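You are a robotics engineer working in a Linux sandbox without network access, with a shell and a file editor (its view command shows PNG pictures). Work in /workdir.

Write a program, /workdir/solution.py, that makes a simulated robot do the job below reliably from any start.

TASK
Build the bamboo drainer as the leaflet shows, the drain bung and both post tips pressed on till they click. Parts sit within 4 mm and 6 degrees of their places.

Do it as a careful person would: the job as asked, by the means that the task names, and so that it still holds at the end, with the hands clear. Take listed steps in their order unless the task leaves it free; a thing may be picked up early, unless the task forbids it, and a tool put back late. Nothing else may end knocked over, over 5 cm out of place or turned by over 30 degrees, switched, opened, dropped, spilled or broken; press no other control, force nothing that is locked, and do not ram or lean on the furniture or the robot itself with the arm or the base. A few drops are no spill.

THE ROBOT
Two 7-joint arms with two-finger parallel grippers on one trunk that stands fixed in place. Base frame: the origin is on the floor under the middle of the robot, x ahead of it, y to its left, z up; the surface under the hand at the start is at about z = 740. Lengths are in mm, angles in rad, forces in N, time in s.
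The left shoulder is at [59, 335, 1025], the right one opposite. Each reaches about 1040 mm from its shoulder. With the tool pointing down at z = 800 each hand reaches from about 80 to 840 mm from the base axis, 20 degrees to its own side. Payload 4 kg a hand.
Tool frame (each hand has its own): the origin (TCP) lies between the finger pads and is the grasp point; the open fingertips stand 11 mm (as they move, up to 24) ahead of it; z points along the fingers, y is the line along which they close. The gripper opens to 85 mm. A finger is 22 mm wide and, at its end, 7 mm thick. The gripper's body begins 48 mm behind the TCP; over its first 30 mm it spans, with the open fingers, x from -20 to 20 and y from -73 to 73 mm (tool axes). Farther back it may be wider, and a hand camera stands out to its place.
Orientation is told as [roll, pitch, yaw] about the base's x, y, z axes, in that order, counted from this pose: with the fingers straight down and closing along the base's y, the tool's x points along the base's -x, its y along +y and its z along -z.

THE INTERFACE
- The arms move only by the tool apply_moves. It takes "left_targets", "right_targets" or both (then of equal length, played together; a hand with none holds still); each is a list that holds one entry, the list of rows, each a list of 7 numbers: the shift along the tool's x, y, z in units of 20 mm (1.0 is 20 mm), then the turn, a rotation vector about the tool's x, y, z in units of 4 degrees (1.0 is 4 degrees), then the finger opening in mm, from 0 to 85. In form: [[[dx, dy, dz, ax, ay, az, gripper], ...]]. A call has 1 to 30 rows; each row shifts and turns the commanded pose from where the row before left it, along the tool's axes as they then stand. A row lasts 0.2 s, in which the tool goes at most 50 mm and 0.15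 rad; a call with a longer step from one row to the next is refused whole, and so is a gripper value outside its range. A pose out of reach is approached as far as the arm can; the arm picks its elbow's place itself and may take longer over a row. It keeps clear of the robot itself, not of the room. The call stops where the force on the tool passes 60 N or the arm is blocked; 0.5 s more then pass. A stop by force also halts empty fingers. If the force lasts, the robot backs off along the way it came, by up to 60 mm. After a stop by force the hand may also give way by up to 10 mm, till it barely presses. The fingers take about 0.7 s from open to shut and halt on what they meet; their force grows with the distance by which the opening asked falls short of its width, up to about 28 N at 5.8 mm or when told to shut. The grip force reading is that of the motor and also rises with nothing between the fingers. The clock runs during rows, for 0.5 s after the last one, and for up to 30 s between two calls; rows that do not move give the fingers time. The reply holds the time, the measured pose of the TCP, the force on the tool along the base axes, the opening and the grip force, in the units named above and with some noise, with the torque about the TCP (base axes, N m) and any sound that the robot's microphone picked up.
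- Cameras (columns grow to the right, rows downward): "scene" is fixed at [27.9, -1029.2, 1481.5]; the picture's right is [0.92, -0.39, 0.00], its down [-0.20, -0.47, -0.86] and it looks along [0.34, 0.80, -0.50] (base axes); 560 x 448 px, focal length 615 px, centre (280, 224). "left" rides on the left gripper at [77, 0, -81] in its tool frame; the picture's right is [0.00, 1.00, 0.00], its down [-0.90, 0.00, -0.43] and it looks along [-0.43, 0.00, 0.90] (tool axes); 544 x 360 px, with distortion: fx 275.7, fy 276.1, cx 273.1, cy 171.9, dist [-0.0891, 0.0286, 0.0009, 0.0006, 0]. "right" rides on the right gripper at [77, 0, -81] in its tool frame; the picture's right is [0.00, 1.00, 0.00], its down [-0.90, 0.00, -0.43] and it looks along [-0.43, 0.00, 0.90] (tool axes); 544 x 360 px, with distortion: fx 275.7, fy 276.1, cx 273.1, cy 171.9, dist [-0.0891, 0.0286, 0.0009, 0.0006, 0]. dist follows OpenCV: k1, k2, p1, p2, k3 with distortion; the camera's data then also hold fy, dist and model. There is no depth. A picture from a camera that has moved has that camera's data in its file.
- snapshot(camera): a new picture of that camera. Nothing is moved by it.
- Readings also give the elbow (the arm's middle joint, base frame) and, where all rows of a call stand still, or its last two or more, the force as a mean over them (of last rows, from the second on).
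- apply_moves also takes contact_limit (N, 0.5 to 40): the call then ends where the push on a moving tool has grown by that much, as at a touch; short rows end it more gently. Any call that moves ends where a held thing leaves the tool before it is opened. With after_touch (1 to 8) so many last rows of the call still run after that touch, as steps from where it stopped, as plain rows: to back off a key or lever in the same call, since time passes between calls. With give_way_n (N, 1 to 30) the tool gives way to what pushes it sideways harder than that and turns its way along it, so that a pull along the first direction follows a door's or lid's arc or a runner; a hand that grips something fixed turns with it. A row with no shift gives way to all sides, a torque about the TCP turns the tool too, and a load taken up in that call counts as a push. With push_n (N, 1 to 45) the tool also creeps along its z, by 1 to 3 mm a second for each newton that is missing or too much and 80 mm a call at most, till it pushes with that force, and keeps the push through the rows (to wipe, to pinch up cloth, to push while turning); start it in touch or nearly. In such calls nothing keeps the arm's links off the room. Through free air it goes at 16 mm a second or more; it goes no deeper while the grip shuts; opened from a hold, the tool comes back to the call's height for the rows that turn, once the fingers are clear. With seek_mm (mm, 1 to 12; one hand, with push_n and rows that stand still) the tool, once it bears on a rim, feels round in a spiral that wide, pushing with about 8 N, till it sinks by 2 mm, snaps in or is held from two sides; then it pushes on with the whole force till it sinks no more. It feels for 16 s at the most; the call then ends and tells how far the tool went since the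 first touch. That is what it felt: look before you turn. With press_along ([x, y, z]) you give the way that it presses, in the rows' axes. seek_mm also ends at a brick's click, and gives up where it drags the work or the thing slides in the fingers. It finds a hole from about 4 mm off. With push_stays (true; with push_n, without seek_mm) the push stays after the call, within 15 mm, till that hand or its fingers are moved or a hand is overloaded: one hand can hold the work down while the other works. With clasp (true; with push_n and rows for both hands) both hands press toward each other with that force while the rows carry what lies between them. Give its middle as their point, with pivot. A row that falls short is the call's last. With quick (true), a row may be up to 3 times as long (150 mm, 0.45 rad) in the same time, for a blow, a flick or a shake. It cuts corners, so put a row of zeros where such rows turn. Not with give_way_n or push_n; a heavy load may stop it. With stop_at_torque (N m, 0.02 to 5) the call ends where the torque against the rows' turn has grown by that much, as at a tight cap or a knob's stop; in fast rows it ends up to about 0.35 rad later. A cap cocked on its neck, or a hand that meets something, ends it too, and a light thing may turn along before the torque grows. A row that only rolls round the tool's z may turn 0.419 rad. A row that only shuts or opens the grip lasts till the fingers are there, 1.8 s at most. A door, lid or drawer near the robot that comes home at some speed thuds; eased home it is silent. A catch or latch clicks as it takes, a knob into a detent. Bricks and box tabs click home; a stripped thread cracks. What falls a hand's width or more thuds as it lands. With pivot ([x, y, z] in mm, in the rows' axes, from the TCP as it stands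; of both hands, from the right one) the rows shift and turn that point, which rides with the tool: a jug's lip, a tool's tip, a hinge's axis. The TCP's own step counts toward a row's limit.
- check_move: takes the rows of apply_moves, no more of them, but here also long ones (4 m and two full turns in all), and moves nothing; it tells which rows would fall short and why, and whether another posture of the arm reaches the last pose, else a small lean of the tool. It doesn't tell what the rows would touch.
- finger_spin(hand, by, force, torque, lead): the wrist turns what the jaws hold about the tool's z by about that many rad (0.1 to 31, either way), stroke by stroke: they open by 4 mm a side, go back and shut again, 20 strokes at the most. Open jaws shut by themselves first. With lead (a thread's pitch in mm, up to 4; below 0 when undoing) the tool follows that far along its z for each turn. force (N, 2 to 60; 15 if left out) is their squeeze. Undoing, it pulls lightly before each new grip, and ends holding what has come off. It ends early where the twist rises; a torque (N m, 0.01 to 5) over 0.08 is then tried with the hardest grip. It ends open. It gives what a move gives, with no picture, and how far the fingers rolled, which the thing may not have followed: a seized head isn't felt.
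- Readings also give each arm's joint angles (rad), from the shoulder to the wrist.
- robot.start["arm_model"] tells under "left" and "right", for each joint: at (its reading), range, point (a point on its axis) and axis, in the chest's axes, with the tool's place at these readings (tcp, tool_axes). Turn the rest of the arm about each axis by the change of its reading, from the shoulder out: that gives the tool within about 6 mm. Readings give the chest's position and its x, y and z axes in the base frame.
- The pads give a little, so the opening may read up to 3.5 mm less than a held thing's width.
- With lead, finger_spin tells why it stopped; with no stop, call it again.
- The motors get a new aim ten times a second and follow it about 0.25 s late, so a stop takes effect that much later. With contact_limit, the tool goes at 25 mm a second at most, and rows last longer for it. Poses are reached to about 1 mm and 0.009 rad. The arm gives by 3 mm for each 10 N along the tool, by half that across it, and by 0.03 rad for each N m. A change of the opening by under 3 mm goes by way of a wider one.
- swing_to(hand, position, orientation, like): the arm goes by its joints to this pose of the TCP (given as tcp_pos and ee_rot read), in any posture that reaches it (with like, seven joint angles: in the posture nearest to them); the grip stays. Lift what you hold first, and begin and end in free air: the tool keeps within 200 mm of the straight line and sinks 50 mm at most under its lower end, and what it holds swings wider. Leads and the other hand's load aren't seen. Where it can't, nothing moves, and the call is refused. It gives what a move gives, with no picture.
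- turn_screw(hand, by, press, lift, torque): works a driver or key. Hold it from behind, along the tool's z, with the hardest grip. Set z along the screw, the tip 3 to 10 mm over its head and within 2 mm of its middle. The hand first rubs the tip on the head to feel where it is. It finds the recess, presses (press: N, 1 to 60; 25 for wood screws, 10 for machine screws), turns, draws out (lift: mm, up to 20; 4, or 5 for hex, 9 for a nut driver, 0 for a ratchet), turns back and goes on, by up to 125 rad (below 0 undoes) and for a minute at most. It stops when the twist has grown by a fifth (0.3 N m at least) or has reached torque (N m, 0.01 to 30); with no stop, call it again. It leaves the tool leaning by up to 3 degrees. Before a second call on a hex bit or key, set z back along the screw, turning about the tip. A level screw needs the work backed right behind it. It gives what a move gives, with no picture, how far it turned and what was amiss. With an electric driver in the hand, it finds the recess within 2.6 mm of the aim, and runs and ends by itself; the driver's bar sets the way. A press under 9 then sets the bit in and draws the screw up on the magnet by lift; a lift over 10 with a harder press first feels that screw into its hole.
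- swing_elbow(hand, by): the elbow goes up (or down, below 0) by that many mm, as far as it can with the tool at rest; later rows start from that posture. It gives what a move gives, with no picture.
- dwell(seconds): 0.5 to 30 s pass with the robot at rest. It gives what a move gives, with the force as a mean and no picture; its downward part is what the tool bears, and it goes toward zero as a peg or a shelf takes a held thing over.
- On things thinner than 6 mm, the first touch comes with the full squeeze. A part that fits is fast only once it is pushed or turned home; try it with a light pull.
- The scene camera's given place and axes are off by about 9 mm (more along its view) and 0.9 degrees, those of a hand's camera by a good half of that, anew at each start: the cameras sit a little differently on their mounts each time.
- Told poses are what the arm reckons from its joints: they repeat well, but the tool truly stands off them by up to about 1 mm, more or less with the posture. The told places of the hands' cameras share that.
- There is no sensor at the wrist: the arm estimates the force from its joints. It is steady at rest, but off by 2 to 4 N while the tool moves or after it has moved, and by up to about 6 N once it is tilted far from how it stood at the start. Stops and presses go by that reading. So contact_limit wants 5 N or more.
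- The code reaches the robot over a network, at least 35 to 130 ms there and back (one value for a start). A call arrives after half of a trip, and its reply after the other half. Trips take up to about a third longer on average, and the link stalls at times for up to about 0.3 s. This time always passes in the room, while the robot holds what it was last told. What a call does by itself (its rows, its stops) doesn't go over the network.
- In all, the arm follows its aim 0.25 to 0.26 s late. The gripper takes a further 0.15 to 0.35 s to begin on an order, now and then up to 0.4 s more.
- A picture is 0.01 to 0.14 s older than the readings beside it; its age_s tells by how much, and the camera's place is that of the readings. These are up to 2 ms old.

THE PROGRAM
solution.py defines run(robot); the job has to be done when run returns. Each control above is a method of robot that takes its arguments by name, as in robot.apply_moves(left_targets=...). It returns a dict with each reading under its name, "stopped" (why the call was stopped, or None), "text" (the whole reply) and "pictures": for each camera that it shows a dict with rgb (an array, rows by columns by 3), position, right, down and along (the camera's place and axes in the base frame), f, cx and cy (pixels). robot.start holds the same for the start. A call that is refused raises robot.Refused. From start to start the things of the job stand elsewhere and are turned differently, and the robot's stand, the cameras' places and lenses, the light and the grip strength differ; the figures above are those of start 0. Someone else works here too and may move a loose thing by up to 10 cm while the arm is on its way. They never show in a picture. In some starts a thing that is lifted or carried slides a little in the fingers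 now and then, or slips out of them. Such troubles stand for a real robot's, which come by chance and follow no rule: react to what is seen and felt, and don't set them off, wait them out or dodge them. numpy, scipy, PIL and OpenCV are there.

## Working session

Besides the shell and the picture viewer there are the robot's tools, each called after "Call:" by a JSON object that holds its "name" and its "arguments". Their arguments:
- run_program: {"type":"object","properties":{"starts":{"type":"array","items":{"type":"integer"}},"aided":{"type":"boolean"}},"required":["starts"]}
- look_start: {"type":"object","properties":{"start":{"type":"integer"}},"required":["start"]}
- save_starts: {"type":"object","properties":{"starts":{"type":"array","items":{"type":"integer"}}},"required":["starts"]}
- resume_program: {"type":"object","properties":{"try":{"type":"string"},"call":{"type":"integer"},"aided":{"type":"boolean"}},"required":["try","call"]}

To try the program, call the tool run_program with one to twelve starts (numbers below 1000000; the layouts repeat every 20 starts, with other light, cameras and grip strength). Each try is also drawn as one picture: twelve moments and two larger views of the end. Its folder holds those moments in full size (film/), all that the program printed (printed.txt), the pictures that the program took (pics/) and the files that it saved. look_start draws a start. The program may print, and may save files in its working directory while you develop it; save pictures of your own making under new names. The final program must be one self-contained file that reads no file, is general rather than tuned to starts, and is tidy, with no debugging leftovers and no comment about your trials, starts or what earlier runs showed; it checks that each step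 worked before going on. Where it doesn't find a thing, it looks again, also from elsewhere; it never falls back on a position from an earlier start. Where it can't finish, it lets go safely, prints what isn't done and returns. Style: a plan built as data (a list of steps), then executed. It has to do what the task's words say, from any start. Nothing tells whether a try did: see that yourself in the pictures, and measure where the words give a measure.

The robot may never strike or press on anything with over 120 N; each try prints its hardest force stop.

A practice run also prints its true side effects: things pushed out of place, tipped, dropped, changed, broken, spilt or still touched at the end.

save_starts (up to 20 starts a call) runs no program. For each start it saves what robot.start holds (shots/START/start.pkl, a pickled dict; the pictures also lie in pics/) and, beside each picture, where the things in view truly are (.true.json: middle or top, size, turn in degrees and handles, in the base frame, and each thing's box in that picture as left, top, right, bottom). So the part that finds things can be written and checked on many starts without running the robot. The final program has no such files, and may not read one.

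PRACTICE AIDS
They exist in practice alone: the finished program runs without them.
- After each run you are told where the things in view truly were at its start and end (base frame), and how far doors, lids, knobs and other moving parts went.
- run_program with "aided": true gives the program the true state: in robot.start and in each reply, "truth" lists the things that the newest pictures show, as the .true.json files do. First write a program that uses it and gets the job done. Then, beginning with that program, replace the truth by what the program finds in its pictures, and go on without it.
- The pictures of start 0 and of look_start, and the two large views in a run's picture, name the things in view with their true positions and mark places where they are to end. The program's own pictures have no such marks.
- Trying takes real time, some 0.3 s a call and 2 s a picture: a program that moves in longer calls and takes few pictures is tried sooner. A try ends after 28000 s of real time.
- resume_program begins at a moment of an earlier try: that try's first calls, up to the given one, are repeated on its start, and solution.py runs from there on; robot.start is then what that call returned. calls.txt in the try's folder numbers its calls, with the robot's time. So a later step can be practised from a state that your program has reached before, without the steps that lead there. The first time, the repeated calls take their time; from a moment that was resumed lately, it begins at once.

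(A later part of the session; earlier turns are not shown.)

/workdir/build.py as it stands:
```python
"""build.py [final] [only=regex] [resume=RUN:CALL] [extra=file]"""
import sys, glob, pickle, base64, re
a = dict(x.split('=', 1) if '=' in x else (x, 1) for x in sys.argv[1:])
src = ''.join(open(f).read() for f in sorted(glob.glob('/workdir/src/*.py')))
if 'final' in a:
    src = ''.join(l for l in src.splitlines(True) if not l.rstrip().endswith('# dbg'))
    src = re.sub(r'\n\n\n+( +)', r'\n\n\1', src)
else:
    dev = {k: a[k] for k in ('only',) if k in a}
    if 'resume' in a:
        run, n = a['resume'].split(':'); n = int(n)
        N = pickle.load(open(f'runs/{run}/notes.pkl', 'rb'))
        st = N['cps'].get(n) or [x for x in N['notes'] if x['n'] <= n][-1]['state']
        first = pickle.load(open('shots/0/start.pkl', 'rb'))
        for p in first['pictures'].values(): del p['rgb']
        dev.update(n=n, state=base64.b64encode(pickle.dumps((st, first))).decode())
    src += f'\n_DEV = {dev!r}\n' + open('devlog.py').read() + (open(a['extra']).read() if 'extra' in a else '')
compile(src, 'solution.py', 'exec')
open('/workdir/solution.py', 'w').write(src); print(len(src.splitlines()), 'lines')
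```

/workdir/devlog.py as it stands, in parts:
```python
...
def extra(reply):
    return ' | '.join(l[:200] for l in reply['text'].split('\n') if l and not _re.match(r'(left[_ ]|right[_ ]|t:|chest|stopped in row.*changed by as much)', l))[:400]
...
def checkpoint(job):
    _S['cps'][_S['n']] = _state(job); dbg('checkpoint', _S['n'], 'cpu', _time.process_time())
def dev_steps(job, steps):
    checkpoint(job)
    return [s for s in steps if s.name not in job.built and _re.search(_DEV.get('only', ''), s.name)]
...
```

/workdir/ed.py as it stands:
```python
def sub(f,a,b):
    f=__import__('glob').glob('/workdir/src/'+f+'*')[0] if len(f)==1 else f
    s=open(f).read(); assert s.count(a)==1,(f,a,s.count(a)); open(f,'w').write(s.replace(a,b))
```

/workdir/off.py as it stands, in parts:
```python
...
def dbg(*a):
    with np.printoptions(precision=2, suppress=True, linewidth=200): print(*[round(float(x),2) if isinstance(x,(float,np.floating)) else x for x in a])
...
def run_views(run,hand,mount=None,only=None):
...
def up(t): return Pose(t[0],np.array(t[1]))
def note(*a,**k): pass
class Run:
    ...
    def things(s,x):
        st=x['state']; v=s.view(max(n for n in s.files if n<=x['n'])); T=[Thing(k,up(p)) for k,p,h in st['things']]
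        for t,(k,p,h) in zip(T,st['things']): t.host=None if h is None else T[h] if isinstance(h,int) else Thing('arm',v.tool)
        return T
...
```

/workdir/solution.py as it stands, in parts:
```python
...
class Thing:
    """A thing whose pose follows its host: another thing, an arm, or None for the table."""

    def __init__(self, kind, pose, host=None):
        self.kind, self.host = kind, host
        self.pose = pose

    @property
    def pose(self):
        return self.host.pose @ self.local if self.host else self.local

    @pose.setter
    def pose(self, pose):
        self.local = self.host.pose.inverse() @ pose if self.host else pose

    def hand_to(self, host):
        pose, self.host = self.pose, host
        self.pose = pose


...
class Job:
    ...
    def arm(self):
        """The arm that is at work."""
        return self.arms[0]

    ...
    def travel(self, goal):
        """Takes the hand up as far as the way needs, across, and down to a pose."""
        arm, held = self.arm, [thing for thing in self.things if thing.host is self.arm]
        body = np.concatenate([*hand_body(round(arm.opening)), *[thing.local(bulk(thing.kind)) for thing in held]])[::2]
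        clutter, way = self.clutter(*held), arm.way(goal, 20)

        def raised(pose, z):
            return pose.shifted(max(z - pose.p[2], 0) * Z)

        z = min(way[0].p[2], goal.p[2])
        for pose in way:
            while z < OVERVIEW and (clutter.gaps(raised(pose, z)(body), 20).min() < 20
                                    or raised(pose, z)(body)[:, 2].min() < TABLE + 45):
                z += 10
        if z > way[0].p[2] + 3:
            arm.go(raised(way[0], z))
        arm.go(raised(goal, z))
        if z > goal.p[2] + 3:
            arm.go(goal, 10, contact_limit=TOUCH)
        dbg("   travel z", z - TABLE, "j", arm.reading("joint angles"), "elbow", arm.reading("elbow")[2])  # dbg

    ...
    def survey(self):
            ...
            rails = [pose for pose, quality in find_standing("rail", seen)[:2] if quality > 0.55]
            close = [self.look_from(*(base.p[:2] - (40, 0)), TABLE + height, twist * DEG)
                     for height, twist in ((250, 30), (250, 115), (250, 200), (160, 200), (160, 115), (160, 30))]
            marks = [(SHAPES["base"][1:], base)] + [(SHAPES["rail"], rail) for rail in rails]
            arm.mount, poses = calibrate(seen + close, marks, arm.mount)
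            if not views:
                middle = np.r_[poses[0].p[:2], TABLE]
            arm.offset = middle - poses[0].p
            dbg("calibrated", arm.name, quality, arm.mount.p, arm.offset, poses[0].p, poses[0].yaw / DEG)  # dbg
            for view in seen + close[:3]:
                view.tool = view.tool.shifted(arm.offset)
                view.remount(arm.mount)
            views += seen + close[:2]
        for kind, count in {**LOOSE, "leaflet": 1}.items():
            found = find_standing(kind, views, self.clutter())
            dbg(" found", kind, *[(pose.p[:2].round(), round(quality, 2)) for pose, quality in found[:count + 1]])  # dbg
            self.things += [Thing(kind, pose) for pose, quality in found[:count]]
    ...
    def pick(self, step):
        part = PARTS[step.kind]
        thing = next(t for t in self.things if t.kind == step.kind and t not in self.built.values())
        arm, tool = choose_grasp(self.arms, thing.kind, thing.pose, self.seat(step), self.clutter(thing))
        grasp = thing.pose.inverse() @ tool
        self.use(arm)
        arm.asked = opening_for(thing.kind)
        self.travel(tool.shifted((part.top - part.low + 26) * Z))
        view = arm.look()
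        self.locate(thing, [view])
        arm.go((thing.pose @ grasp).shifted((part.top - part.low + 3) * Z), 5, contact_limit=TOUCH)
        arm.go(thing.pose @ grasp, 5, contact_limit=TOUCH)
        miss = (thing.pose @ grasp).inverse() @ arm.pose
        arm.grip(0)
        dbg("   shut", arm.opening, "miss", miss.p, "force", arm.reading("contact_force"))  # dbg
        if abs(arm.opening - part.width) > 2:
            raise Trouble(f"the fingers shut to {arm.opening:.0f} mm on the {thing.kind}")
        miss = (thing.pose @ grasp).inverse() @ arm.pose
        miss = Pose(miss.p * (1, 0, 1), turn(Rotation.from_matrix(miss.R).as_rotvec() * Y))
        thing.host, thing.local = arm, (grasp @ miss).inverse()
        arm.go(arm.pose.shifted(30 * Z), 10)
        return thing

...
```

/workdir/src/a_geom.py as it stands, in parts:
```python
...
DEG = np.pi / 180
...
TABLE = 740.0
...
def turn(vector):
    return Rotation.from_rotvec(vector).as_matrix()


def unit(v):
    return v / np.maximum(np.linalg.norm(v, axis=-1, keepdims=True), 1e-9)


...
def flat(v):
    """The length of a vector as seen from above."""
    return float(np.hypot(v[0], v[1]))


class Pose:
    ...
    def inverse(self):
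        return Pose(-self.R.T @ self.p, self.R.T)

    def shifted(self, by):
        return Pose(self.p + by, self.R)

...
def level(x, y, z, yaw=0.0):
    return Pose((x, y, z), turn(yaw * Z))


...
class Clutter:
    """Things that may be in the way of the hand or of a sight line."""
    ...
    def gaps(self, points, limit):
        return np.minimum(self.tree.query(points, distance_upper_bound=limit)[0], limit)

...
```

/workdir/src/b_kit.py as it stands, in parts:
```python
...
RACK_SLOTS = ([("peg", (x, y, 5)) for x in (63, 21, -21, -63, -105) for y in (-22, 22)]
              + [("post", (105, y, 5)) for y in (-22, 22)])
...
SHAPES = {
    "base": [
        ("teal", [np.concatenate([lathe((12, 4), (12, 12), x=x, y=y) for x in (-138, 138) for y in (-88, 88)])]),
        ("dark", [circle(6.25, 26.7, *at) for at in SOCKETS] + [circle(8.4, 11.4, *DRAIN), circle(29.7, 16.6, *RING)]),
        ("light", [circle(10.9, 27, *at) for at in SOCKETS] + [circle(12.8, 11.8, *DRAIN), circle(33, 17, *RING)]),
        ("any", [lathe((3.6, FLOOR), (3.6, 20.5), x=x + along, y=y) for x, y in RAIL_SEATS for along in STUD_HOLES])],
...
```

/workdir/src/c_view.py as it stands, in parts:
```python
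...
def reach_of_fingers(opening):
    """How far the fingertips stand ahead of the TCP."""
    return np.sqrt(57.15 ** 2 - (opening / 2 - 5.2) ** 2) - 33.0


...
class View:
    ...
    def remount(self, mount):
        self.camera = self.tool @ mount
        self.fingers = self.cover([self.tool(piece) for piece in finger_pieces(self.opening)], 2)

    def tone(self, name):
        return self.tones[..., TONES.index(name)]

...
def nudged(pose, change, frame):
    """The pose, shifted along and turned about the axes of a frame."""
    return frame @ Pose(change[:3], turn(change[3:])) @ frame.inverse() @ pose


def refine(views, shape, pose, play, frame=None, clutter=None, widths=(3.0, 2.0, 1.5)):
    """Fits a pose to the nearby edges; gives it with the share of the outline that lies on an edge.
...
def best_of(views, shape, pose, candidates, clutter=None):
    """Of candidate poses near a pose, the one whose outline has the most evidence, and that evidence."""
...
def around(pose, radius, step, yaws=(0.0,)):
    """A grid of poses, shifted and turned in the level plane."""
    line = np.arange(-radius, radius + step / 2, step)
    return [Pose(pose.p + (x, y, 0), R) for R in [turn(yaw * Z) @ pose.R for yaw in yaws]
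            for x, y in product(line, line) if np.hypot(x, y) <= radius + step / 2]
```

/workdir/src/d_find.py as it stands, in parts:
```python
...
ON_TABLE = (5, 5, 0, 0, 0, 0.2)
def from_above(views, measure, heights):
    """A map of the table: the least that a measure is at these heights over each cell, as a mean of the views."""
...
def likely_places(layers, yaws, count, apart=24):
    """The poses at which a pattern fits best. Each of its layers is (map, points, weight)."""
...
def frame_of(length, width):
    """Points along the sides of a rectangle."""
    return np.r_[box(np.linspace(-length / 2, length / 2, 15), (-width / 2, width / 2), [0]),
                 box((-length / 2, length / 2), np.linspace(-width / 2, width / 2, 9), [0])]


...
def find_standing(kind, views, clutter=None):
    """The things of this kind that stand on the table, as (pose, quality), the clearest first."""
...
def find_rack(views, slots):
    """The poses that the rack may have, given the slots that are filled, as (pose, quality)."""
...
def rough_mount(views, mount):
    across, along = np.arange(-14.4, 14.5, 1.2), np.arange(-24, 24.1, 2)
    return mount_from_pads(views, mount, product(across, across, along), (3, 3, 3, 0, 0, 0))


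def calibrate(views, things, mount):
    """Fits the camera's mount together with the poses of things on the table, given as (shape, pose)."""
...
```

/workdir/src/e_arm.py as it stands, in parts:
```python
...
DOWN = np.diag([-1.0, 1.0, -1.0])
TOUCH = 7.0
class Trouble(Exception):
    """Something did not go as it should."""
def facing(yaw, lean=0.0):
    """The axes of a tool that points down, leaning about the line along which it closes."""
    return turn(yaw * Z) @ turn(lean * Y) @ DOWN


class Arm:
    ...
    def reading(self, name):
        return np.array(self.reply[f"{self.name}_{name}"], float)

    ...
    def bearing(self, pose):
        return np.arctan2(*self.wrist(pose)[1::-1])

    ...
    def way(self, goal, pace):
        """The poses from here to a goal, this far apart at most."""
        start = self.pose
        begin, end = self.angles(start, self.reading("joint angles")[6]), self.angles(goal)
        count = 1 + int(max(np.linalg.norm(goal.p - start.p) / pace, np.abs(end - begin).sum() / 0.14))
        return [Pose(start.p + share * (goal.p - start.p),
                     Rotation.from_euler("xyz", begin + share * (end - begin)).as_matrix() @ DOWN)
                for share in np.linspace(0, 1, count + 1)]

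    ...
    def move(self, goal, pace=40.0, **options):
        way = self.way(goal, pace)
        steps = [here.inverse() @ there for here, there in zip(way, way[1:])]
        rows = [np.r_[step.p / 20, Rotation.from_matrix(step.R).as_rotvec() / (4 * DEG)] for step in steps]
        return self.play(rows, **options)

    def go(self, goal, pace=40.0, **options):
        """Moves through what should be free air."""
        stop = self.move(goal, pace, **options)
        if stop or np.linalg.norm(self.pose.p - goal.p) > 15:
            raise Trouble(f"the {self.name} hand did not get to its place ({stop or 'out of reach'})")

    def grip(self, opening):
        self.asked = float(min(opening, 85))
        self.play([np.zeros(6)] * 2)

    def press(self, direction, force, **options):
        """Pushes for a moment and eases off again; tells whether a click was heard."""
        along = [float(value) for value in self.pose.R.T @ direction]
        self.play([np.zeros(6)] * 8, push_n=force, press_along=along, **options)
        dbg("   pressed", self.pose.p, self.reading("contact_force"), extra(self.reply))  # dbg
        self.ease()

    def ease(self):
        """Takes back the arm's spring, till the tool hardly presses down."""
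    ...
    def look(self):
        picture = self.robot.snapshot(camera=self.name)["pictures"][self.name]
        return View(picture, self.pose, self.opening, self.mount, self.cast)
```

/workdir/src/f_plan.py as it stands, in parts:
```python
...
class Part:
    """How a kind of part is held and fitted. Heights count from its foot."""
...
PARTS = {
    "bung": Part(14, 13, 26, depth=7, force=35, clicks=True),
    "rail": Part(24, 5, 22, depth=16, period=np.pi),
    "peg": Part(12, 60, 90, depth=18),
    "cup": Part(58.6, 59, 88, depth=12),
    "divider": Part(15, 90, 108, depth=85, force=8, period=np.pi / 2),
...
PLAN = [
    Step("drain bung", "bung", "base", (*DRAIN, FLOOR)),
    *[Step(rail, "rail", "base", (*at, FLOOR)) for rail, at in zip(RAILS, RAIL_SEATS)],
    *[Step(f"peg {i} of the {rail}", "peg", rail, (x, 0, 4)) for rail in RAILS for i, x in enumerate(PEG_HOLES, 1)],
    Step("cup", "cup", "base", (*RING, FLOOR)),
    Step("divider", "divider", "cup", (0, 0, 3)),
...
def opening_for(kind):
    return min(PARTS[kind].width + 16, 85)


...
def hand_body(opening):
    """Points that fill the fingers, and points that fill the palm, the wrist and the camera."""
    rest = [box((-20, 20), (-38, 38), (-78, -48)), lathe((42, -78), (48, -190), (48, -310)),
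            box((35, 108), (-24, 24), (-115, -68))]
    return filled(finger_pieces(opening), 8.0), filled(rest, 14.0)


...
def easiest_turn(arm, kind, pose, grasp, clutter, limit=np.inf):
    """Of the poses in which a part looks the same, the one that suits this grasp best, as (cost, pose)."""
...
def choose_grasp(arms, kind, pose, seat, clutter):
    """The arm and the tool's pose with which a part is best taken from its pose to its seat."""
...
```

View /workdir/tmp/a.png

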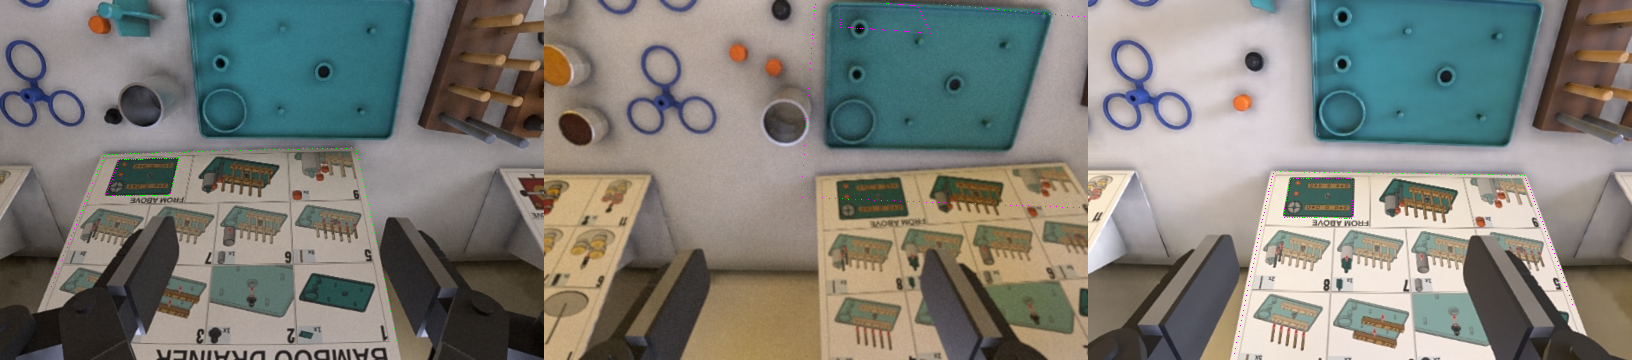

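```bash
cd /workdir && python - <<'E'
from ed import sub
sub('d','''    teal = from_above(views, lambda v: v.tone("teal"), [40])
    places = likely_places([(teal, frame_of(45, 92), 1), (teal, frame_of(100, 120), -1)], [0], 4, 40)''','''    green = from_above(views, lambda v: (v.rgb[..., 1] > v.rgb[..., 0]) & (v.tone("dark") > 2), [40])
    places = likely_places([(green, frame_of(45, 92), 1), (green, frame_of(100, 120), -1)], [0], 5, 40)''')
sub('b','("teal", [on_leaflet','("dark", [on_leaflet')
sub('b','''

@lru_cache(None)
def bulk''','''
# What shows of a peg in the hand's shadow, and of the divider in its cup.
HELD = {**SHAPES, "peg": [("any", SHAPES["peg"][0][1])]}
SEATED = {**SHAPES, "divider": [("any", SHAPES["divider"][0][1][2:] + [
    level(0, 0, 0, yaw)([(r, t, z) for r, z in ((24.5, 80), (7, 88)) for t in (-1.4, 1.4)])
    for yaw in np.r_[0:360:90] * DEG])]}


@lru_cache(None)
def bulk''')
sub('f','"peg": Part(12, 60, 90, depth=18)','"peg": Part(12, 60, 90, depth=22)')
sub('f','(x, 0, 4))','(x, 0, 0))')
sub('f','(0, 0, 3))','(0, 0, 4))')
sub('f','(0, 0, 112)','(0, 0, 113)')
sub('f','''    force: float = 15.0     # the push that seats it
''','')
sub('f','depth=7, force=35,','depth=7,')
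sub('f','depth=85, force=8,','depth=84,')
sub('f','depth=13, force=35,','depth=12,')
sub('e','self.asked = 85.0\n','self.asked, self.clicks = 85.0, 0\n')
sub('e','''            if self.reply["stopped"]:
                dbg("   stopped:", self.reply["stopped"][:110])  # dbg
''','''            self.clicks += bool(re.search(r"heard:.*(snap|click)", self.reply["text"]))
            if extra(self.reply): dbg("   reply:", extra(self.reply))  # dbg
            if self.reply["stopped"]:
''')
sub('e','''        """Pushes for a moment and eases off again; tells whether a click was heard."""
        along = [float(value) for value in self.pose.R.T @ direction]''','''        """Pushes down for a moment and eases off again."""
        along = [float(value) for value in self.pose.R.T @ -Z]''')
sub('e','def press(self, direction, force','def press(self, force')
sub('e',''', self.reading("contact_force"), extra(self.reply))  # dbg
        self.ease()''',''', self.reading("contact_force"))  # dbg
        self.ease()''')
sub('e','''0.36 * push * Z), 5)
            dbg("   eased", self.pose.p, self.reading("contact_force"), extra(self.reply))  # dbg
''','''0.5 * push * Z), 5)
''')
sub('a','from dataclasses import dataclass, field','import re\nfrom dataclasses import dataclass')
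E
cat > src/g_job.py <<'E'


# ---------------------------------------------------------------- the things on the table

LOOSE = {"base": 1, "rack": 1, "leaflet": 1, "rail": 2, "cup": 1, "divider": 1, "tip": 2, "bung": 1}
SEEN = 0.45                 # the share of a thing's outline that has to lie on edges
OVERVIEW = TABLE + 340
LOOKOUTS = [(330, 320), (560, 320), (560, 70), (330, 70)]


class Thing:
    """A thing whose pose follows its host: another thing, an arm, or None for the table."""

    def __init__(self, kind, pose, host=None):
        self.kind, self.host = kind, host
        self.pose = pose

    @property
    def pose(self):
        return self.host.pose @ self.local if self.host else self.local

    @pose.setter
    def pose(self, pose):
        self.local = self.host.pose.inverse() @ pose if self.host else pose

    @property
    def shape(self):
        return (HELD if isinstance(self.host, Arm) else SEATED if self.host else SHAPES)[self.kind]

    def hand_to(self, host):
        pose, self.host = self.pose, host
        self.pose = pose


class Bench:
    """Knows where the things are, and moves the hands among them."""

    def __init__(self, robot):
        self.arms = [Arm(robot, "right"), Arm(robot, "left")]
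        self.things = []

    @property
    def arm(self):
        """The arm that is at work."""
        return self.arms[0]

    @property
    def held(self):
        return next((thing for thing in self.things if thing.host is self.arm), None)

    def of_kind(self, kind):
        return [thing for thing in self.things if thing.kind == kind]

    def clutter(self, *but):
        return Clutter([thing.pose(bulk(thing.kind)) for thing in self.things if thing not in but])

    def travel(self, goal):
        """Takes the hand up as far as the way needs, across, and down to a pose."""
        arm, held = self.arm, self.held
        load = [held.local(bulk(held.kind))] if held else []
        body = np.concatenate([*hand_body(round(max(arm.opening, arm.asked))), *load])[::2]
        clutter, way = self.clutter(held), arm.way(goal, 20)
        movable = [PARTS[thing.kind].top for thing in self.things if thing.kind in PARTS and not thing.host]
        floor = TABLE + 15 + max(movable + [45]) if len(way) > 3 else TABLE

        def raised(pose):
            return pose.shifted(max(z - pose.p[2], 0) * Z)

        z = min(way[0].p[2], goal.p[2])
        for pose in way:
            while z < OVERVIEW and (raised(pose)(body)[:, 2].min() < floor
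                                    or clutter.gaps(raised(pose)(body), 18).min() < 18):
                z += 10
        if z > way[0].p[2] + 3:
            arm.go(raised(way[0]))
        arm.go(raised(goal))
        if z > goal.p[2] + 3:
            arm.go(goal, 5, contact_limit=TOUCH)
        dbg("   travel z", z - TABLE, "j", arm.reading("joint angles"), "elbow", arm.reading("elbow")[2])  # dbg

    def park(self):
        self.travel(Pose((380, self.arm.side * 560, OVERVIEW), facing(self.arm.side * 70 * DEG)))

    def use(self, arm):
        if arm is not self.arm:
            self.park()
            self.arms.reverse()

    def look_from(self, x, y, z, twist=20 * DEG):
        place = Pose((x, y, z), DOWN)
        yaw = self.arm.side * max(self.arm.side * self.arm.bearing(place) + twist, 0)
        self.travel(Pose(place.p, facing(yaw)))
        return self.arm.look()

    def look_round(self, shift=0):
        return [self.look_from(x - shift, self.arm.side * (y - shift), OVERVIEW) for x, y in LOOKOUTS]

    def calibrate_arm(self):
        """Fits the hand camera's mount to pictures of the base; gives the pictures and the base's pose."""
        arm = self.arm
        for shift in (0, 40, 80):
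            views = self.look_round(shift)
            arm.mount = rough_mount(views, arm.mount)
            for view in views:
                view.remount(arm.mount)
            marks = [(shape, pose) for kind, shape in (("base", SHAPES["base"][1:]), ("rail", SHAPES["rail"]))
                     for pose, quality in find_standing(kind, views)[:LOOSE[kind]] if kind == "base" or quality > 0.55]
            if not marks or marks[0][0] is SHAPES["rail"]:
                continue
            views += [self.look_from(*(marks[0][1].p[:2] - (40, 0)), TABLE + height, twist * DEG)
                      for height, twist in ((250, 30), (250, 115), (250, 200), (170, 200), (170, 115), (170, 30))]
            mount, (base, *_) = calibrate(views, marks, arm.mount)
            for view in views:
                view.remount(mount)
            quality = refine(views, marks[0][0], base, ON_TABLE)[1]
            dbg("calibrated", arm.name, quality, mount.p, base.p, base.yaw / DEG)  # dbg
            if quality > 0.6:
                arm.mount = mount
                return views[:6], base
        raise Trouble("the drainer's base was not found")

    def survey(self):
        """Calibrates both hands and finds the whole kit."""
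        views, middle = [], None
        for arm in self.arms[::-1]:
            self.use(arm)
            seen, base = self.calibrate_arm()
            if middle is None or flat(middle - base.p) > 6:
                views, middle = [], np.r_[base.p[:2], TABLE]
            arm.offset = middle - base.p
            for view in seen:
                view.tool = view.tool.shifted(arm.offset)
                view.remount(arm.mount)
            views += seen
        for shift in (40, 40, 80, 80, None):
            for kind, count in LOOSE.items():
                if len(self.of_kind(kind)) < count:
                    found = self.find(kind, views)[:count - len(self.of_kind(kind))]
                    self.things += [Thing(kind, pose) for pose in found]
                    if found and kind == "rack":
                        rack = self.things[-1]
                        self.things += [Thing(kind, rack.pose @ Pose(at), rack) for kind, at in RACK_SLOTS]
            missing = [kind for kind, count in LOOSE.items() if len(self.of_kind(kind)) < count]
            if not missing:
                return
            if shift:
                self.use(self.arms[1])
                views = self.look_round(shift)
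        raise Trouble(f"not found: {', '.join(missing)}")

    def find(self, kind, views, lost=None):
        """The poses of the things of a kind that stand where nothing is known to be, the clearest first."""
        riders = [thing for thing in self.things if lost and thing.host is lost]
        others = self.clutter(lost, *riders)
        if kind == "rack":
            found = find_rack(views, [(thing.kind, thing.local.p) for thing in riders] if lost else RACK_SLOTS)
        else:
            found = find_standing(kind, views, others)
        dbg(" found", kind, *[(pose.p[:2].round(), round(quality, 2)) for pose, quality in found[:4]])  # dbg
        return [pose for pose, quality in found if quality > SEEN and others.gaps(pose(10 * Z), 6) == 6]

    def locate(self, thing, views, play=(2, 2, 0, 0, 0, 0.02)):
        """Fits a thing near where it should be; tells whether it is there."""
        before, clutter = thing.pose, self.clutter(thing)
        guess, _ = best_of(views, thing.shape, before, around(before, 5, 1, np.r_[-1:2] * DEG), clutter)
        pose, quality = refine(views, thing.shape, before, play, clutter=clutter)
        other, better = refine(views, thing.shape, guess, play, clutter=clutter)
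        if better > quality + 0.05:
            pose, quality = other, better
        note("locate", thing.kind, views[0], pose, before, quality)  # dbg
        if quality > SEEN:
            thing.pose = pose
        return quality > SEEN

    def look_at(self, place, height, twist):
        """A picture of a place, from as near over it as the arm gets."""
        arm = self.arm
        out = (place - arm.shoulder)[:2]
        spot = arm.shoulder[:2] + unit(out) * np.clip(flat(out) - 30, 200, 630)
        return self.look_from(*spot, TABLE + height, twist)

    def search(self, thing):
        """Finds a thing that is not where it was: near there, or else anywhere on the table."""
        dbg(" SEARCH", thing.kind, thing.pose.p)  # dbg
        views = [self.look_at(thing.pose.p, 260, twist * DEG) for twist in (20, 110)]
        if self.locate(thing, views):
            return
        for arm in [None] + ([self.arm] if self.held else self.arms[:]):
            if arm:
                self.use(arm)
                views = self.look_round()
            for pose in self.find(thing.kind, views, thing) if thing.kind in LOOSE else []:
                thing.host, thing.local = None, pose
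                return
        raise Trouble(f"the {thing.kind} was not found again")

    def search_with_host(self, thing):
        """Finds a thing again that may have been moved along with what it sits in."""
        if thing.host:
            self.search_with_host(thing.host)
        self.search(thing)

    def measure_held(self, view):
        """Fits the held part's pose in the fingers."""
        thing, frame = self.held, self.arm.pose @ Pose((0, 0, 10))
        before, twist = thing.pose, 0.02 * bool(PARTS[thing.kind].period)
        slid = [nudged(before, np.array([x, 0, z, 0, pitch * DEG, 0]), frame)
                for x, z, pitch in product(np.r_[-6:7:1.5], np.r_[-9:19:1.5], np.r_[-12:13:2])]
        play = (1, 0.5, 0.7, 0.004, 0.015, twist)
        pose, quality = refine([view], thing.shape, before, play, frame, widths=(5, 3, 2, 1.5))
        other, better = refine([view], thing.shape, best_of([view], thing.shape, before, slid)[0], play, frame)
        if better > quality + 0.1:
            note("held0", thing.kind, view, pose, before, quality, frame)  # dbg
            pose, quality = other, better
        note("held", thing.kind, view, pose, before, quality, frame)  # dbg
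        if quality > SEEN:
            thing.pose = pose


# ---------------------------------------------------------------- building

class Job(Bench):
    def __init__(self, robot):
        super().__init__(robot)
        self.built = {}

    def host(self, step):
        return self.of_kind("base")[0] if step.host == "base" else self.built[step.host]

    def seat(self, step):
        """Where the step's part belongs. A round host passes on the turn of the base."""
        host = self.host(step)
        square = host if host.kind in ("base", "rail") else host.host
        return level(*host.pose(step.seat), square.pose.yaw)

    def miss(self, thing, step):
        """The part's pose as seen from its seat."""
        return self.seat(step).inverse() @ thing.pose

    def pick(self, thing, step):
        part = PARTS[thing.kind]
        for _ in range(3):
            arm, tool = choose_grasp(self.arms, thing.kind, thing.pose, self.seat(step), self.clutter(thing))
            grasp = thing.pose.inverse() @ tool
            self.use(arm)
            arm.asked = opening_for(thing.kind)
            self.travel(tool.shifted((part.top - part.low + 26) * Z))
            if self.locate(thing, [arm.look()]):
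                break
            self.search_with_host(thing)
        else:
            raise Trouble(f"the {thing.kind} does not show where it was found")
        for rise in (part.top - part.low + 3, 0):
            arm.go((thing.pose @ grasp).shifted(rise * Z), 5, contact_limit=TOUCH)
        arm.grip(0)
        miss = (thing.pose @ grasp).inverse() @ arm.pose
        dbg("   shut", arm.opening, arm.reading("finger_force"), "miss", miss.p, "force", arm.reading("contact_force"))  # dbg
        if abs(arm.opening - part.width) > 2.5:
            raise Trouble(f"the fingers shut to {arm.opening:.0f} mm on the {thing.kind}")
        miss = Pose(miss.p * (1, 0, 1), turn(Rotation.from_matrix(miss.R).as_rotvec() * Y))
        thing.host, thing.local = arm, (grasp @ miss).inverse()
        arm.go(arm.pose.shifted(30 * Z), 10)

    def insert(self, thing, step):
        arm, part = self.arm, PARTS[thing.kind]

        def over_seat(height):
            return self.seat(step) @ Pose(height * Z) @ spin @ thing.local.inverse()

        for _ in range(3):
            turned = easiest_turn(arm, thing.kind, self.seat(step), thing.local.inverse(), self.clutter(thing))[1]
            spin = self.seat(step).inverse() @ turned
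            self.travel(over_seat(part.depth + 22))
            view = arm.look()
            self.measure_held(view)
            if not self.locate(self.host(step), [view]):
                self.search_with_host(self.host(step))
            elif flat(self.miss(thing, step).p) < 8 and thing.pose.tilt < 4 * DEG:
                break
        else:
            raise Trouble(f"the {thing.kind} did not come over its place")
        for gap in (10, 3):
            arm.go(over_seat(part.depth + gap), 4, contact_limit=TOUCH)
        dbg("   above", self.miss(thing, step).p)  # dbg
        arm.move(over_seat(-3), 2, contact_limit=TOUCH)
        dbg("   down", self.miss(thing, step).p, arm.reading("contact_force"))  # dbg
        if self.miss(thing, step).p[2] > (4.5 if part.clicks else 2.5):
            arm.press(12, seek_mm=4)
            self.measure_held(arm.look())
        elif not part.clicks:
            arm.press(10)
        dbg("   in", self.miss(thing, step).p, arm.reading("contact_force"))  # dbg
        if self.miss(thing, step).p[2] > (4.5 if part.clicks else 3):
            raise Trouble(f"the {thing.kind} did not go in")
        for force in (12, 16, 20):
            if part.clicks and not arm.clicks:
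                arm.press(force)

    def let_go(self, thing, host):
        arm, part = self.arm, PARTS[thing.kind]
        thing.hand_to(host)
        arm.grip(opening_for(thing.kind))
        arm.go(arm.pose.shifted((part.top - part.low + 22) * Z), 10)

    def press_on_top(self, thing):
        """Presses a part home with the shut fingertips."""
        arm = self.arm
        arm.grip(0)
        touch = Pose(thing.pose(PARTS[thing.kind].top * Z), arm.pose.R) @ Pose(-reach_of_fingers(0) * Z)
        arm.go(touch.shifted(6 * Z), 4, contact_limit=TOUCH)
        arm.move(touch.shifted(-3 * Z), 2, contact_limit=TOUCH)
        for force in (25, 40):
            if not arm.clicks:
                arm.press(force)
        arm.go(touch.shifted(25 * Z), 10)
        arm.grip(opening_for(thing.kind))

    def sits(self, thing, step, views):
        """Whether the pictures show a part in its seat."""
        thing.pose = self.seat(step)
        seen = self.locate(thing, views, (0.3, 0.3, 2, 0.005, 0.005, 0.02))
        miss = self.miss(thing, step)
        twist = abs(miss.yaw) if PARTS[thing.kind].period else 0
        return seen and np.linalg.norm(miss.p) < 4 and max(miss.tilt, twist) < 5 * DEG

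    def back_off(self):
        """Gets the hand free after something went wrong."""
        arm, held = self.arm, self.held
        arm.ease()
        if held and arm.opening < PARTS[held.kind].width - 4:
            held.hand_to(None)
        if not self.held and arm.asked < arm.opening + 2:
            arm.grip(arm.opening + 12)
        arm.move(arm.pose.shifted(50 * Z), 10)

    def attempt(self, thing, step):
        if not self.held:
            self.pick(thing, step)
        self.arm.clicks = 0
        self.insert(thing, step)
        self.let_go(thing, self.host(step))
        sits = self.sits(thing, step, [self.arm.look()])
        if PARTS[thing.kind].clicks and not self.arm.clicks:
            self.press_on_top(thing)
            if not self.arm.clicks:
                raise Trouble(f"the {thing.kind} did not click")
        if not sits:
            views = [self.look_at(self.seat(step).p, 200, twist * DEG) for twist in (20, 110)]
            self.locate(self.of_kind("base")[0], views)
            if not self.sits(thing, step, views):
                raise Trouble(f"the {thing.kind} does not sit in its place")

    def carry_out(self, step):
        dbg("STEP", step.name)  # dbg
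        thing = next(thing for thing in self.of_kind(step.kind) if thing not in self.built.values())
        for _ in range(3):
            try:
                self.attempt(thing, step)
                self.built[step.name] = thing
                return
            except Trouble as why:
                print(f"{step.name}: {why}")
                dbg("TROUBLE", why)  # dbg
                self.back_off()
        raise Trouble(f"the {step.name} could not be fitted")


def run(robot):
    job, steps = Job(robot), list(PLAN)
    try:
        job.survey()
        steps = dev_steps(job, steps)  # dbg
        while steps:
            job.carry_out(steps[0])
            steps.pop(0)
            checkpoint(job)  # dbg
    except (Trouble, robot.Refused) as why:
        print(f"Stopped: {why}. Not done: {len(steps)}.")
        return
    job.park()
E
python - <<'E'
from ed import sub
sub('e','''            raise Trouble(f"the {self.name} hand did not get to its place ({stop or 'out of reach'})")''','''            raise Trouble(f"the {self.name} hand did not arrive ({(stop or 'out of reach').split(';')[0]})")''')
E
cat >> off.py <<'E'
def views008(s):
    F=pickle.load(open('/workdir/tmp/found.pkl','rb')); out=[]
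    for h in ('right','left'):
        vs=run_views(f'008_start{s}',h)[1:]
        for v,(tp,tR,cp,cR) in zip(vs,F[s][1][h]): v.tool=Pose(tp,tR); v.remount(v.tool.inverse()@Pose(cp,cR))
        out+=vs[:len(vs)-4]
    return out
E
python - <<'E'
from off import *
for s in (1,4,5,11,12,15,16,17): print(s,[(p.p[:2].round(),round(q,2)) for p,q in find_standing('leaflet',views008(s))[:2]])
r=Run('011*')
class Rb: start=pickle.load(open('shots/0/start.pkl','rb'))
import off
res=[]
off.note=lambda w,k,v,p,b,q,f=None: res.append(f"{v.n}{w[0]}{k[:3]} {q:.2f} {np.round((p.p-b.p),1)}")
for x in r.notes:
    if x['what']=='locate' and x['kind'] in('base','divider','rail') and x['n'] in (53,71,91,133,304,334,345,366) or x['what']=='held' and x['n'] in (53,71,133,152,172,266,324,345,395):
        job=Job(Rb); job.things=r.things(x); v=r.view(x['n']); b=up(x['before'])
        t=min(job.of_kind(x['kind']),key=lambda t:np.linalg.norm(t.pose.p-b.p)); t.pose=b
        if x['what']=='held':
            a=Arm(Rb,v.hand); a.reply={v.hand+'_tcp_pos':v.tool.p,v.hand+'_ee_rot':Rotation.from_matrix(v.tool.R@DOWN).as_euler('xyz')}; job.arms[0]=a; t.hand_to(a); t0=time.time(); job.measure_held(v)
        else: job.locate(t,[v])
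print('; '.join(res),time.time()-t0)
E
```

```text
1 [(array([ 679., -290.]), 0.61), (array([ 572., -137.]), 0.26)]
4 [(array([749., -42.]), 0.63), (array([741., -40.]), 0.38)]
5 [(array([755., -62.]), 0.71), (array([775., -62.]), 0.39)]
11 [(array([650.,  24.]), 0.55), (array([643., 184.]), 0.36)]
12 [(array([ 604., -101.]), 0.61), (array([372., -84.]), 0.28)]
15 [(array([638., -14.]), 0.56), (array([653., -13.]), 0.42)]
16 [(array([702.,  -2.]), 0.56), (array([687., 154.]), 0.33)]
17 [(array([ 705., -139.]), 0.72), (array([ 699., -137.]), 0.39)]
53hbun 0.74 [ 0.2 -0.3 -0.1]; 53hbun 0.93 [-0.3 -0.1 -1.8]; 53lbas 0.81 [-0.1  0.6  0. ]; 71hrai 0.93 [-0.3  0.2  0.7]; 71lbas 0.74 [ 0.9 -0.3  0. ]; 91lbas 0.61 [1.2 2.  0. ]; 133hpeg 1.00 [-0.4  0.3 -0.3]; 133lrai 0.69 [-0.4  0.7  0. ]; 152hpeg 0.97 [ 0.9  0.9 -0.1]; 172hpeg 0.97 [ 0.4  0.7 -0.1]; 266hpeg 0.78 [-0.4  0.4 -0.1]; 304lbas 0.91 [1.6 0.1 0. ]; 324hdiv 0.83 [0.4 0.2 0.7]; 334ldiv 0.97 [ 0.7 -0.   0. ]; 345hpos 0.95 [ 0.   0.3 -0.3]; 345lbas 0.80 [-0.6  0.5  0. ]; 366lbas 0.77 [ 1.7 -0.3  0. ]; 395htip 0.00 [ 0. -0.  0.]; 395htip 0.48 [ 6.6 -6.2  4.8] 0.05727243423461914
```

```bash
cd /workdir && python build.py
```

```text
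1237 lines
```

Call:
{"name": "run_program", "arguments": {"starts": [1,2,3,4,5,6], "aided": true}}

```text
start 1: the program ran to its end; ended at 131 s after 72 calls; force stops 0; side effects: none; picture: runs/012_start1/film.png
truly, at the start (base frame, mm): drainer base middle [527.0, -48.0, 753.0], turned -90.0 degrees; bamboo rail middle [307.0, 49.0, 751.0], turned -88.0 degrees; bamboo rail middle [368.0, -103.0, 751.0], turned -83.0 degrees; bamboo peg middle [381.0, 234.0, 790.0], turned -97.0 degrees; bamboo peg middle [422.0, 230.0, 790.0], turned -97.0 degrees; bamboo peg middle [464.0, 225.0, 790.0], turned -97.0 degrees; bamboo peg middle [506.0, 220.0, 790.0], turned -97.0 degrees; bamboo peg middle [548.0, 215.0, 790.0], turned -97.0 degrees; bamboo peg middle [376.0, 191.0, 790.0], turned -97.0 degrees; bamboo peg middle [417.0, 186.0, 790.0], turned -97.0 degrees; bamboo peg middle [459.0, 181.0, 790.0], turned -97.0 degrees; bamboo peg middle [501.0, 176.0, 790.0], turned -97.0 degrees; bamboo peg middle [543.0, 172.0, 790.0], turned -97.0 degrees; glass post middle [589.0, 210.0, 807.0], turned -97.0 degrees; glass post middle [584.0, 167.0, 807.0], turned -97.0 degrees; cutlery cup middle [560.0, -247.0, 784.0], turned -98.0 degrees
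truly, at the end (base frame, mm): drainer base middle [527.0, -48.0, 753.0], turned -90.0 degrees; bamboo rail middle [368.0, -103.0, 751.0], turned -83.0 degrees; bamboo peg middle [381.0, 234.0, 790.0], turned -97.0 degrees; bamboo peg middle [422.0, 230.0, 790.0], turned -97.0 degrees; bamboo peg middle [464.0, 225.0, 790.0], turned -97.0 degrees; bamboo peg middle [506.0, 220.0, 790.0], turned -97.0 degrees; bamboo peg middle [548.0, 215.0, 790.0], turned -97.0 degrees; bamboo peg middle [376.0, 191.0, 790.0], turned -97.0 degrees; bamboo peg middle [417.0, 186.0, 790.0], turned -97.0 degrees; bamboo peg middle [459.0, 181.0, 790.0], turned -97.0 degrees; bamboo peg middle [501.0, 176.0, 790.0], turned -97.0 degrees; bamboo peg middle [543.0, 172.0, 790.0], turned -97.0 degrees; glass post middle [589.0, 210.0, 807.0], turned -97.0 degrees; glass post middle [584.0, 167.0, 807.0], turned -97.0 degrees; cutlery cup middle [560.0, -247.0, 784.0], turned -98.0 degrees; cup divider middle [455.0, -258.0, 794.0], turned -95.0 degrees
drain bung: the left hand did not arrive (out of reach)
drain bung: the left hand did not arrive (out of reach)
drain bung: the left hand did not arrive (out of reach)
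Stopped: the drain bung could not be fitted. Not done: 19.

start 2: the program ran to its end; ended at 834 s after 469 calls; force stops 0; side effects: none; picture: runs/012_start2/film.png
truly, at the start (base frame, mm): drainer base middle [525.0, -40.0, 753.0], turned -88.0 degrees; bamboo rail middle [286.0, -148.0, 751.0], turned -92.0 degrees; bamboo rail middle [340.0, -79.0, 751.0], turned -95.0 degrees; bamboo peg middle [404.0, 205.0, 790.0], turned -87.0 degrees; bamboo peg middle [446.0, 207.0, 790.0], turned -87.0 degrees; bamboo peg middle [488.0, 210.0, 790.0], turned -87.0 degrees; bamboo peg middle [530.0, 212.0, 790.0], turned -87.0 degrees; bamboo peg middle [572.0, 215.0, 790.0], turned -87.0 degrees; bamboo peg middle [407.0, 161.0, 790.0], turned -87.0 degrees; bamboo peg middle [449.0, 163.0, 790.0], turned -87.0 degrees; bamboo peg middle [491.0, 166.0, 790.0], turned -87.0 degrees; bamboo peg middle [532.0, 168.0, 790.0], turned -87.0 degrees; bamboo peg middle [574.0, 171.0, 790.0], turned -87.0 degrees; glass post middle [614.0, 217.0, 807.0], turned -87.0 degrees; glass post middle [616.0, 173.0, 807.0], turned -87.0 degrees; cutlery cup middle [576.0, -315.0, 784.0], turned 35.0 degrees
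truly, at the end (base frame, mm): drainer base middle [524.0, -39.0, 753.0], turned -88.0 degrees; bamboo rail middle [578.0, -2.0, 756.0], turned -87.0 degrees; bamboo rail middle [468.0, -6.0, 756.0], turned -88.0 degrees; bamboo peg middle [464.0, 74.0, 790.0], turned -136.0 degrees; bamboo peg middle [468.0, -6.0, 790.0], turned -131.0 degrees; bamboo peg middle [471.0, -86.0, 790.0], turned -99.0 degrees; bamboo peg middle [575.0, 38.0, 790.0], turned -59.0 degrees; bamboo peg middle [579.0, -42.0, 790.0], turned -28.0 degrees; bamboo peg middle [466.0, 34.0, 790.0], turned -80.0 degrees; bamboo peg middle [469.0, -46.0, 790.0], turned -76.0 degrees; bamboo peg middle [574.0, 77.0, 790.0], turned -73.0 degrees; bamboo peg middle [577.0, -2.0, 790.0], turned -73.0 degrees; bamboo peg middle [581.0, -82.0, 790.0], turned -103.0 degrees; glass post middle [460.0, -149.0, 807.0], turned -118.0 degrees; glass post middle [516.0, -147.0, 807.0], turned -132.0 degrees; cutlery cup middle [584.0, -144.0, 789.0], turned 55.0 degrees
peg 3 of the other rail: the peg did not come over its place
peg 3 of the other rail: the peg did not come over its place
peg 4 of the other rail: the peg did not go in
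peg 5 of the other rail: the peg did not go in
peg 5 of the other rail: the peg did not go in

start 3: the program ran to its end; ended at 255 s after 170 calls; force stops 0; side effects: none; picture: runs/012_start3/film.png
truly, at the start (base frame, mm): drainer base middle [495.0, 0.0, 753.0], turned -85.0 degrees; bamboo rail middle [265.0, 51.0, 751.0], turned -90.0 degrees; bamboo rail middle [339.0, -23.0, 751.0], turned -81.0 degrees; bamboo peg middle [266.0, 257.0, 790.0], turned -87.0 degrees; bamboo peg middle [308.0, 259.0, 790.0], turned -87.0 degrees; bamboo peg middle [350.0, 261.0, 790.0], turned -87.0 degrees; bamboo peg middle [392.0, 263.0, 790.0], turned -87.0 degrees; bamboo peg middle [434.0, 265.0, 790.0], turned -87.0 degrees; bamboo peg middle [268.0, 213.0, 790.0], turned -87.0 degrees; bamboo peg middle [310.0, 215.0, 790.0], turned -87.0 degrees; bamboo peg middle [352.0, 217.0, 790.0], turned -87.0 degrees; bamboo peg middle [394.0, 219.0, 790.0], turned -87.0 degrees; bamboo peg middle [436.0, 221.0, 790.0], turned -87.0 degrees; glass post middle [475.0, 267.0, 807.0], turned -87.0 degrees; glass post middle [478.0, 223.0, 807.0], turned -87.0 degrees; cutlery cup middle [523.0, -256.0, 784.0], turned -159.0 degrees
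truly, at the end (base frame, mm): drainer base middle [496.0, 0.0, 753.0], turned -85.0 degrees; bamboo rail middle [265.0, 51.0, 751.0], turned -90.0 degrees; bamboo rail middle [339.0, -23.0, 751.0], turned -81.0 degrees; bamboo peg middle [266.0, 257.0, 790.0], turned -87.0 degrees; bamboo peg middle [308.0, 259.0, 790.0], turned -87.0 degrees; bamboo peg middle [350.0, 261.0, 790.0], turned -87.0 degrees; bamboo peg middle [392.0, 263.0, 790.0], turned -87.0 degrees; bamboo peg middle [434.0, 265.0, 790.0], turned -87.0 degrees; bamboo peg middle [268.0, 213.0, 790.0], turned -87.0 degrees; bamboo peg middle [310.0, 215.0, 790.0], turned -87.0 degrees; bamboo peg middle [352.0, 217.0, 790.0], turned -87.0 degrees; bamboo peg middle [394.0, 219.0, 790.0], turned -87.0 degrees; bamboo peg middle [436.0, 221.0, 790.0], turned -87.0 degrees; glass post middle [475.0, 267.0, 807.0], turned -87.0 degrees; glass post middle [478.0, 223.0, 807.0], turned -87.0 degrees; cutlery cup middle [523.0, -256.0, 784.0], turned -159.0 degrees
drain bung: the bung did not click
drain bung: the bung did not click
drain bung: the bung did not click
Stopped: the drain bung could not be fitted. Not done: 19.

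start 4: the program ran to its end; ended at 177 s after 96 calls; force stops 0; side effects: none; picture: runs/012_start4/film.png
truly, at the start (base frame, mm): drainer base middle [541.0, 56.0, 753.0], turned -91.0 degrees; bamboo rail middle [355.0, 36.0, 751.0], turned -89.0 degrees; bamboo rail middle [473.0, 348.0, 751.0], turned 2.0 degrees; bamboo peg middle [465.0, 293.0, 790.0], turned -91.0 degrees; bamboo peg middle [507.0, 293.0, 790.0], turned -91.0 degrees; bamboo peg middle [549.0, 292.0, 790.0], turned -91.0 degrees; bamboo peg middle [591.0, 291.0, 790.0], turned -91.0 degrees; bamboo peg middle [633.0, 290.0, 790.0], turned -91.0 degrees; bamboo peg middle [464.0, 249.0, 790.0], turned -91.0 degrees; bamboo peg middle [506.0, 249.0, 790.0], turned -91.0 degrees; bamboo peg middle [548.0, 248.0, 790.0], turned -91.0 degrees; bamboo peg middle [590.0, 247.0, 790.0], turned -91.0 degrees; bamboo peg middle [632.0, 246.0, 790.0], turned -91.0 degrees; glass post middle [675.0, 289.0, 807.0], turned -91.0 degrees; glass post middle [674.0, 245.0, 807.0], turned -91.0 degrees; cutlery cup middle [665.0, -172.0, 784.0], turned -134.0 degrees
truly, at the end (base frame, mm): drainer base middle [541.0, 56.0, 753.0], turned -91.0 degrees; bamboo rail middle [355.0, 36.0, 751.0], turned -89.0 degrees; bamboo rail middle [473.0, 348.0, 751.0], turned 2.0 degrees; bamboo peg middle [465.0, 293.0, 790.0], turned -91.0 degrees; bamboo peg middle [507.0, 293.0, 790.0], turned -91.0 degrees; bamboo peg middle [549.0, 292.0, 790.0], turned -91.0 degrees; bamboo peg middle [591.0, 291.0, 790.0], turned -91.0 degrees; bamboo peg middle [633.0, 290.0, 790.0], turned -91.0 degrees; bamboo peg middle [548.0, 248.0, 790.0], turned -91.0 degrees; bamboo peg middle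 [590.0, 247.0, 790.0], turned -91.0 degrees; bamboo peg middle [632.0, 246.0, 790.0], turned -91.0 degrees; glass post middle [675.0, 289.0, 807.0], turned -91.0 degrees; glass post middle [674.0, 245.0, 807.0], turned -91.0 degrees; cup divider middle [550.0, -166.0, 794.0], turned -90.0 degrees; post tip middle [429.0, -217.0, 750.0], turned -159.0 degrees; post tip middle [400.0, -45.0, 750.0], turned -46.0 degrees
drain bung: the right hand did not arrive (stopped in row 1 (right hand): the held thing left the tool)
drain bung: the bung does not show where it was found
drain bung: the fingers shut to 30 mm on the bung
Stopped: the drain bung could not be fitted. Not done: 19.

start 5: the program ran to its end; ended at 761 s after 424 calls; force stops 0; side effects: none; picture: runs/012_start5/film.png
truly, at the start (base frame, mm): drainer base middle [553.0, -18.0, 753.0], turned -90.0 degrees; bamboo rail middle [361.0, 84.0, 751.0], turned -78.0 degrees; bamboo rail middle [423.0, -5.0, 751.0], turned -90.0 degrees; bamboo peg middle [365.0, 284.0, 790.0], turned -93.0 degrees; bamboo peg middle [407.0, 282.0, 790.0], turned -93.0 degrees; bamboo peg middle [449.0, 279.0, 790.0], turned -93.0 degrees; bamboo peg middle [491.0, 277.0, 790.0], turned -93.0 degrees; bamboo peg middle [533.0, 274.0, 790.0], turned -93.0 degrees; bamboo peg middle [363.0, 241.0, 790.0], turned -93.0 degrees; bamboo peg middle [405.0, 238.0, 790.0], turned -93.0 degrees; bamboo peg middle [447.0, 235.0, 790.0], turned -93.0 degrees; bamboo peg middle [488.0, 233.0, 790.0], turned -93.0 degrees; bamboo peg middle [530.0, 230.0, 790.0], turned -93.0 degrees; glass post middle [575.0, 272.0, 807.0], turned -93.0 degrees; glass post middle [572.0, 228.0, 807.0], turned -93.0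 degrees; cutlery cup middle [778.0, -214.0, 784.0], turned 145.0 degrees
truly, at the end (base frame, mm): drainer base middle [553.0, -17.0, 753.0], turned -89.0 degrees; bamboo rail middle [497.0, 17.0, 756.0], turned -89.0 degrees; bamboo rail middle [607.0, 19.0, 756.0], turned -89.0 degrees; bamboo peg middle [495.0, 97.0, 790.0], turned -89.0 degrees; bamboo peg middle [497.0, 17.0, 790.0], turned -59.0 degrees; bamboo peg middle [499.0, -63.0, 790.0], turned -102.0 degrees; bamboo peg middle [606.0, 59.0, 790.0], turned -58.0 degrees; bamboo peg middle [608.0, -21.0, 790.0], turned -33.0 degrees; bamboo peg middle [496.0, 57.0, 790.0], turned -89.0 degrees; bamboo peg middle [498.0, -23.0, 790.0], turned -90.0 degrees; bamboo peg middle [605.0, 99.0, 790.0], turned -73.0 degrees; bamboo peg middle [607.0, 19.0, 790.0], turned -77.0 degrees; bamboo peg middle [609.0, -61.0, 790.0], turned -100.0 degrees; glass post middle [487.0, -126.0, 807.0], turned -128.0 degrees; glass post middle [543.0, -125.0, 807.0], turned -3.0 degrees; cutlery cup middle [611.0, -124.0, 789.0], turned 98.0 degrees
post 1: the post did not go in

start 6: the program ran to its end; ended at 812 s after 438 calls; force stops 0; side effects: none; picture: runs/012_start6/film.png
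truly, at the start (base frame, mm): drainer base middle [478.0, 1.0, 753.0], turned -88.0 degrees; bamboo rail middle [256.0, 0.0, 751.0], turned -86.0 degrees; bamboo rail middle [320.0, 53.0, 751.0], turned -100.0 degrees; bamboo peg middle [320.0, 241.0, 790.0], turned -86.0 degrees; bamboo peg middle [362.0, 244.0, 790.0], turned -86.0 degrees; bamboo peg middle [404.0, 247.0, 790.0], turned -86.0 degrees; bamboo peg middle [446.0, 250.0, 790.0], turned -86.0 degrees; bamboo peg middle [488.0, 253.0, 790.0], turned -86.0 degrees; bamboo peg middle [323.0, 197.0, 790.0], turned -86.0 degrees; bamboo peg middle [365.0, 200.0, 790.0], turned -86.0 degrees; bamboo peg middle [407.0, 203.0, 790.0], turned -86.0 degrees; bamboo peg middle [449.0, 206.0, 790.0], turned -86.0 degrees; bamboo peg middle [491.0, 209.0, 790.0], turned -86.0 degrees; glass post middle [530.0, 256.0, 807.0], turned -86.0 degrees; glass post middle [533.0, 212.0, 807.0], turned -86.0 degrees; cutlery cup middle [534.0, -226.0, 784.0], turned -88.0 degrees
truly, at the end (base frame, mm): drainer base middle [478.0, 9.0, 753.0], turned -88.0 degrees; bamboo rail middle [532.0, 45.0, 756.0], turned -88.0 degrees; bamboo rail middle [422.0, 42.0, 756.0], turned -88.0 degrees; bamboo peg middle [419.0, 122.0, 790.0], turned -44.0 degrees; bamboo peg middle [422.0, 42.0, 790.0], turned -46.0 degrees; bamboo peg middle [425.0, -38.0, 790.0], turned -99.0 degrees; bamboo peg middle [531.0, 85.0, 790.0], turned -58.0 degrees; bamboo peg middle [534.0, 5.0, 790.0], turned -17.0 degrees; bamboo peg middle [421.0, 82.0, 790.0], turned -80.0 degrees; bamboo peg middle [424.0, 2.0, 790.0], turned -82.0 degrees; bamboo peg middle [530.0, 125.0, 790.0], turned -74.0 degrees; bamboo peg middle [533.0, 45.0,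 790.0], turned -89.0 degrees; bamboo peg middle [536.0, -35.0, 790.0], turned -74.0 degrees; glass post middle [414.0, -101.0, 807.0], turned -113.0 degrees; glass post middle [470.0, -99.0, 807.0], turned -131.0 degrees; cutlery cup middle [538.0, -97.0, 789.0], turned -55.0 degrees
peg 3 of the other rail: the peg did not go in
peg 4 of the other rail: the peg did not go in
```

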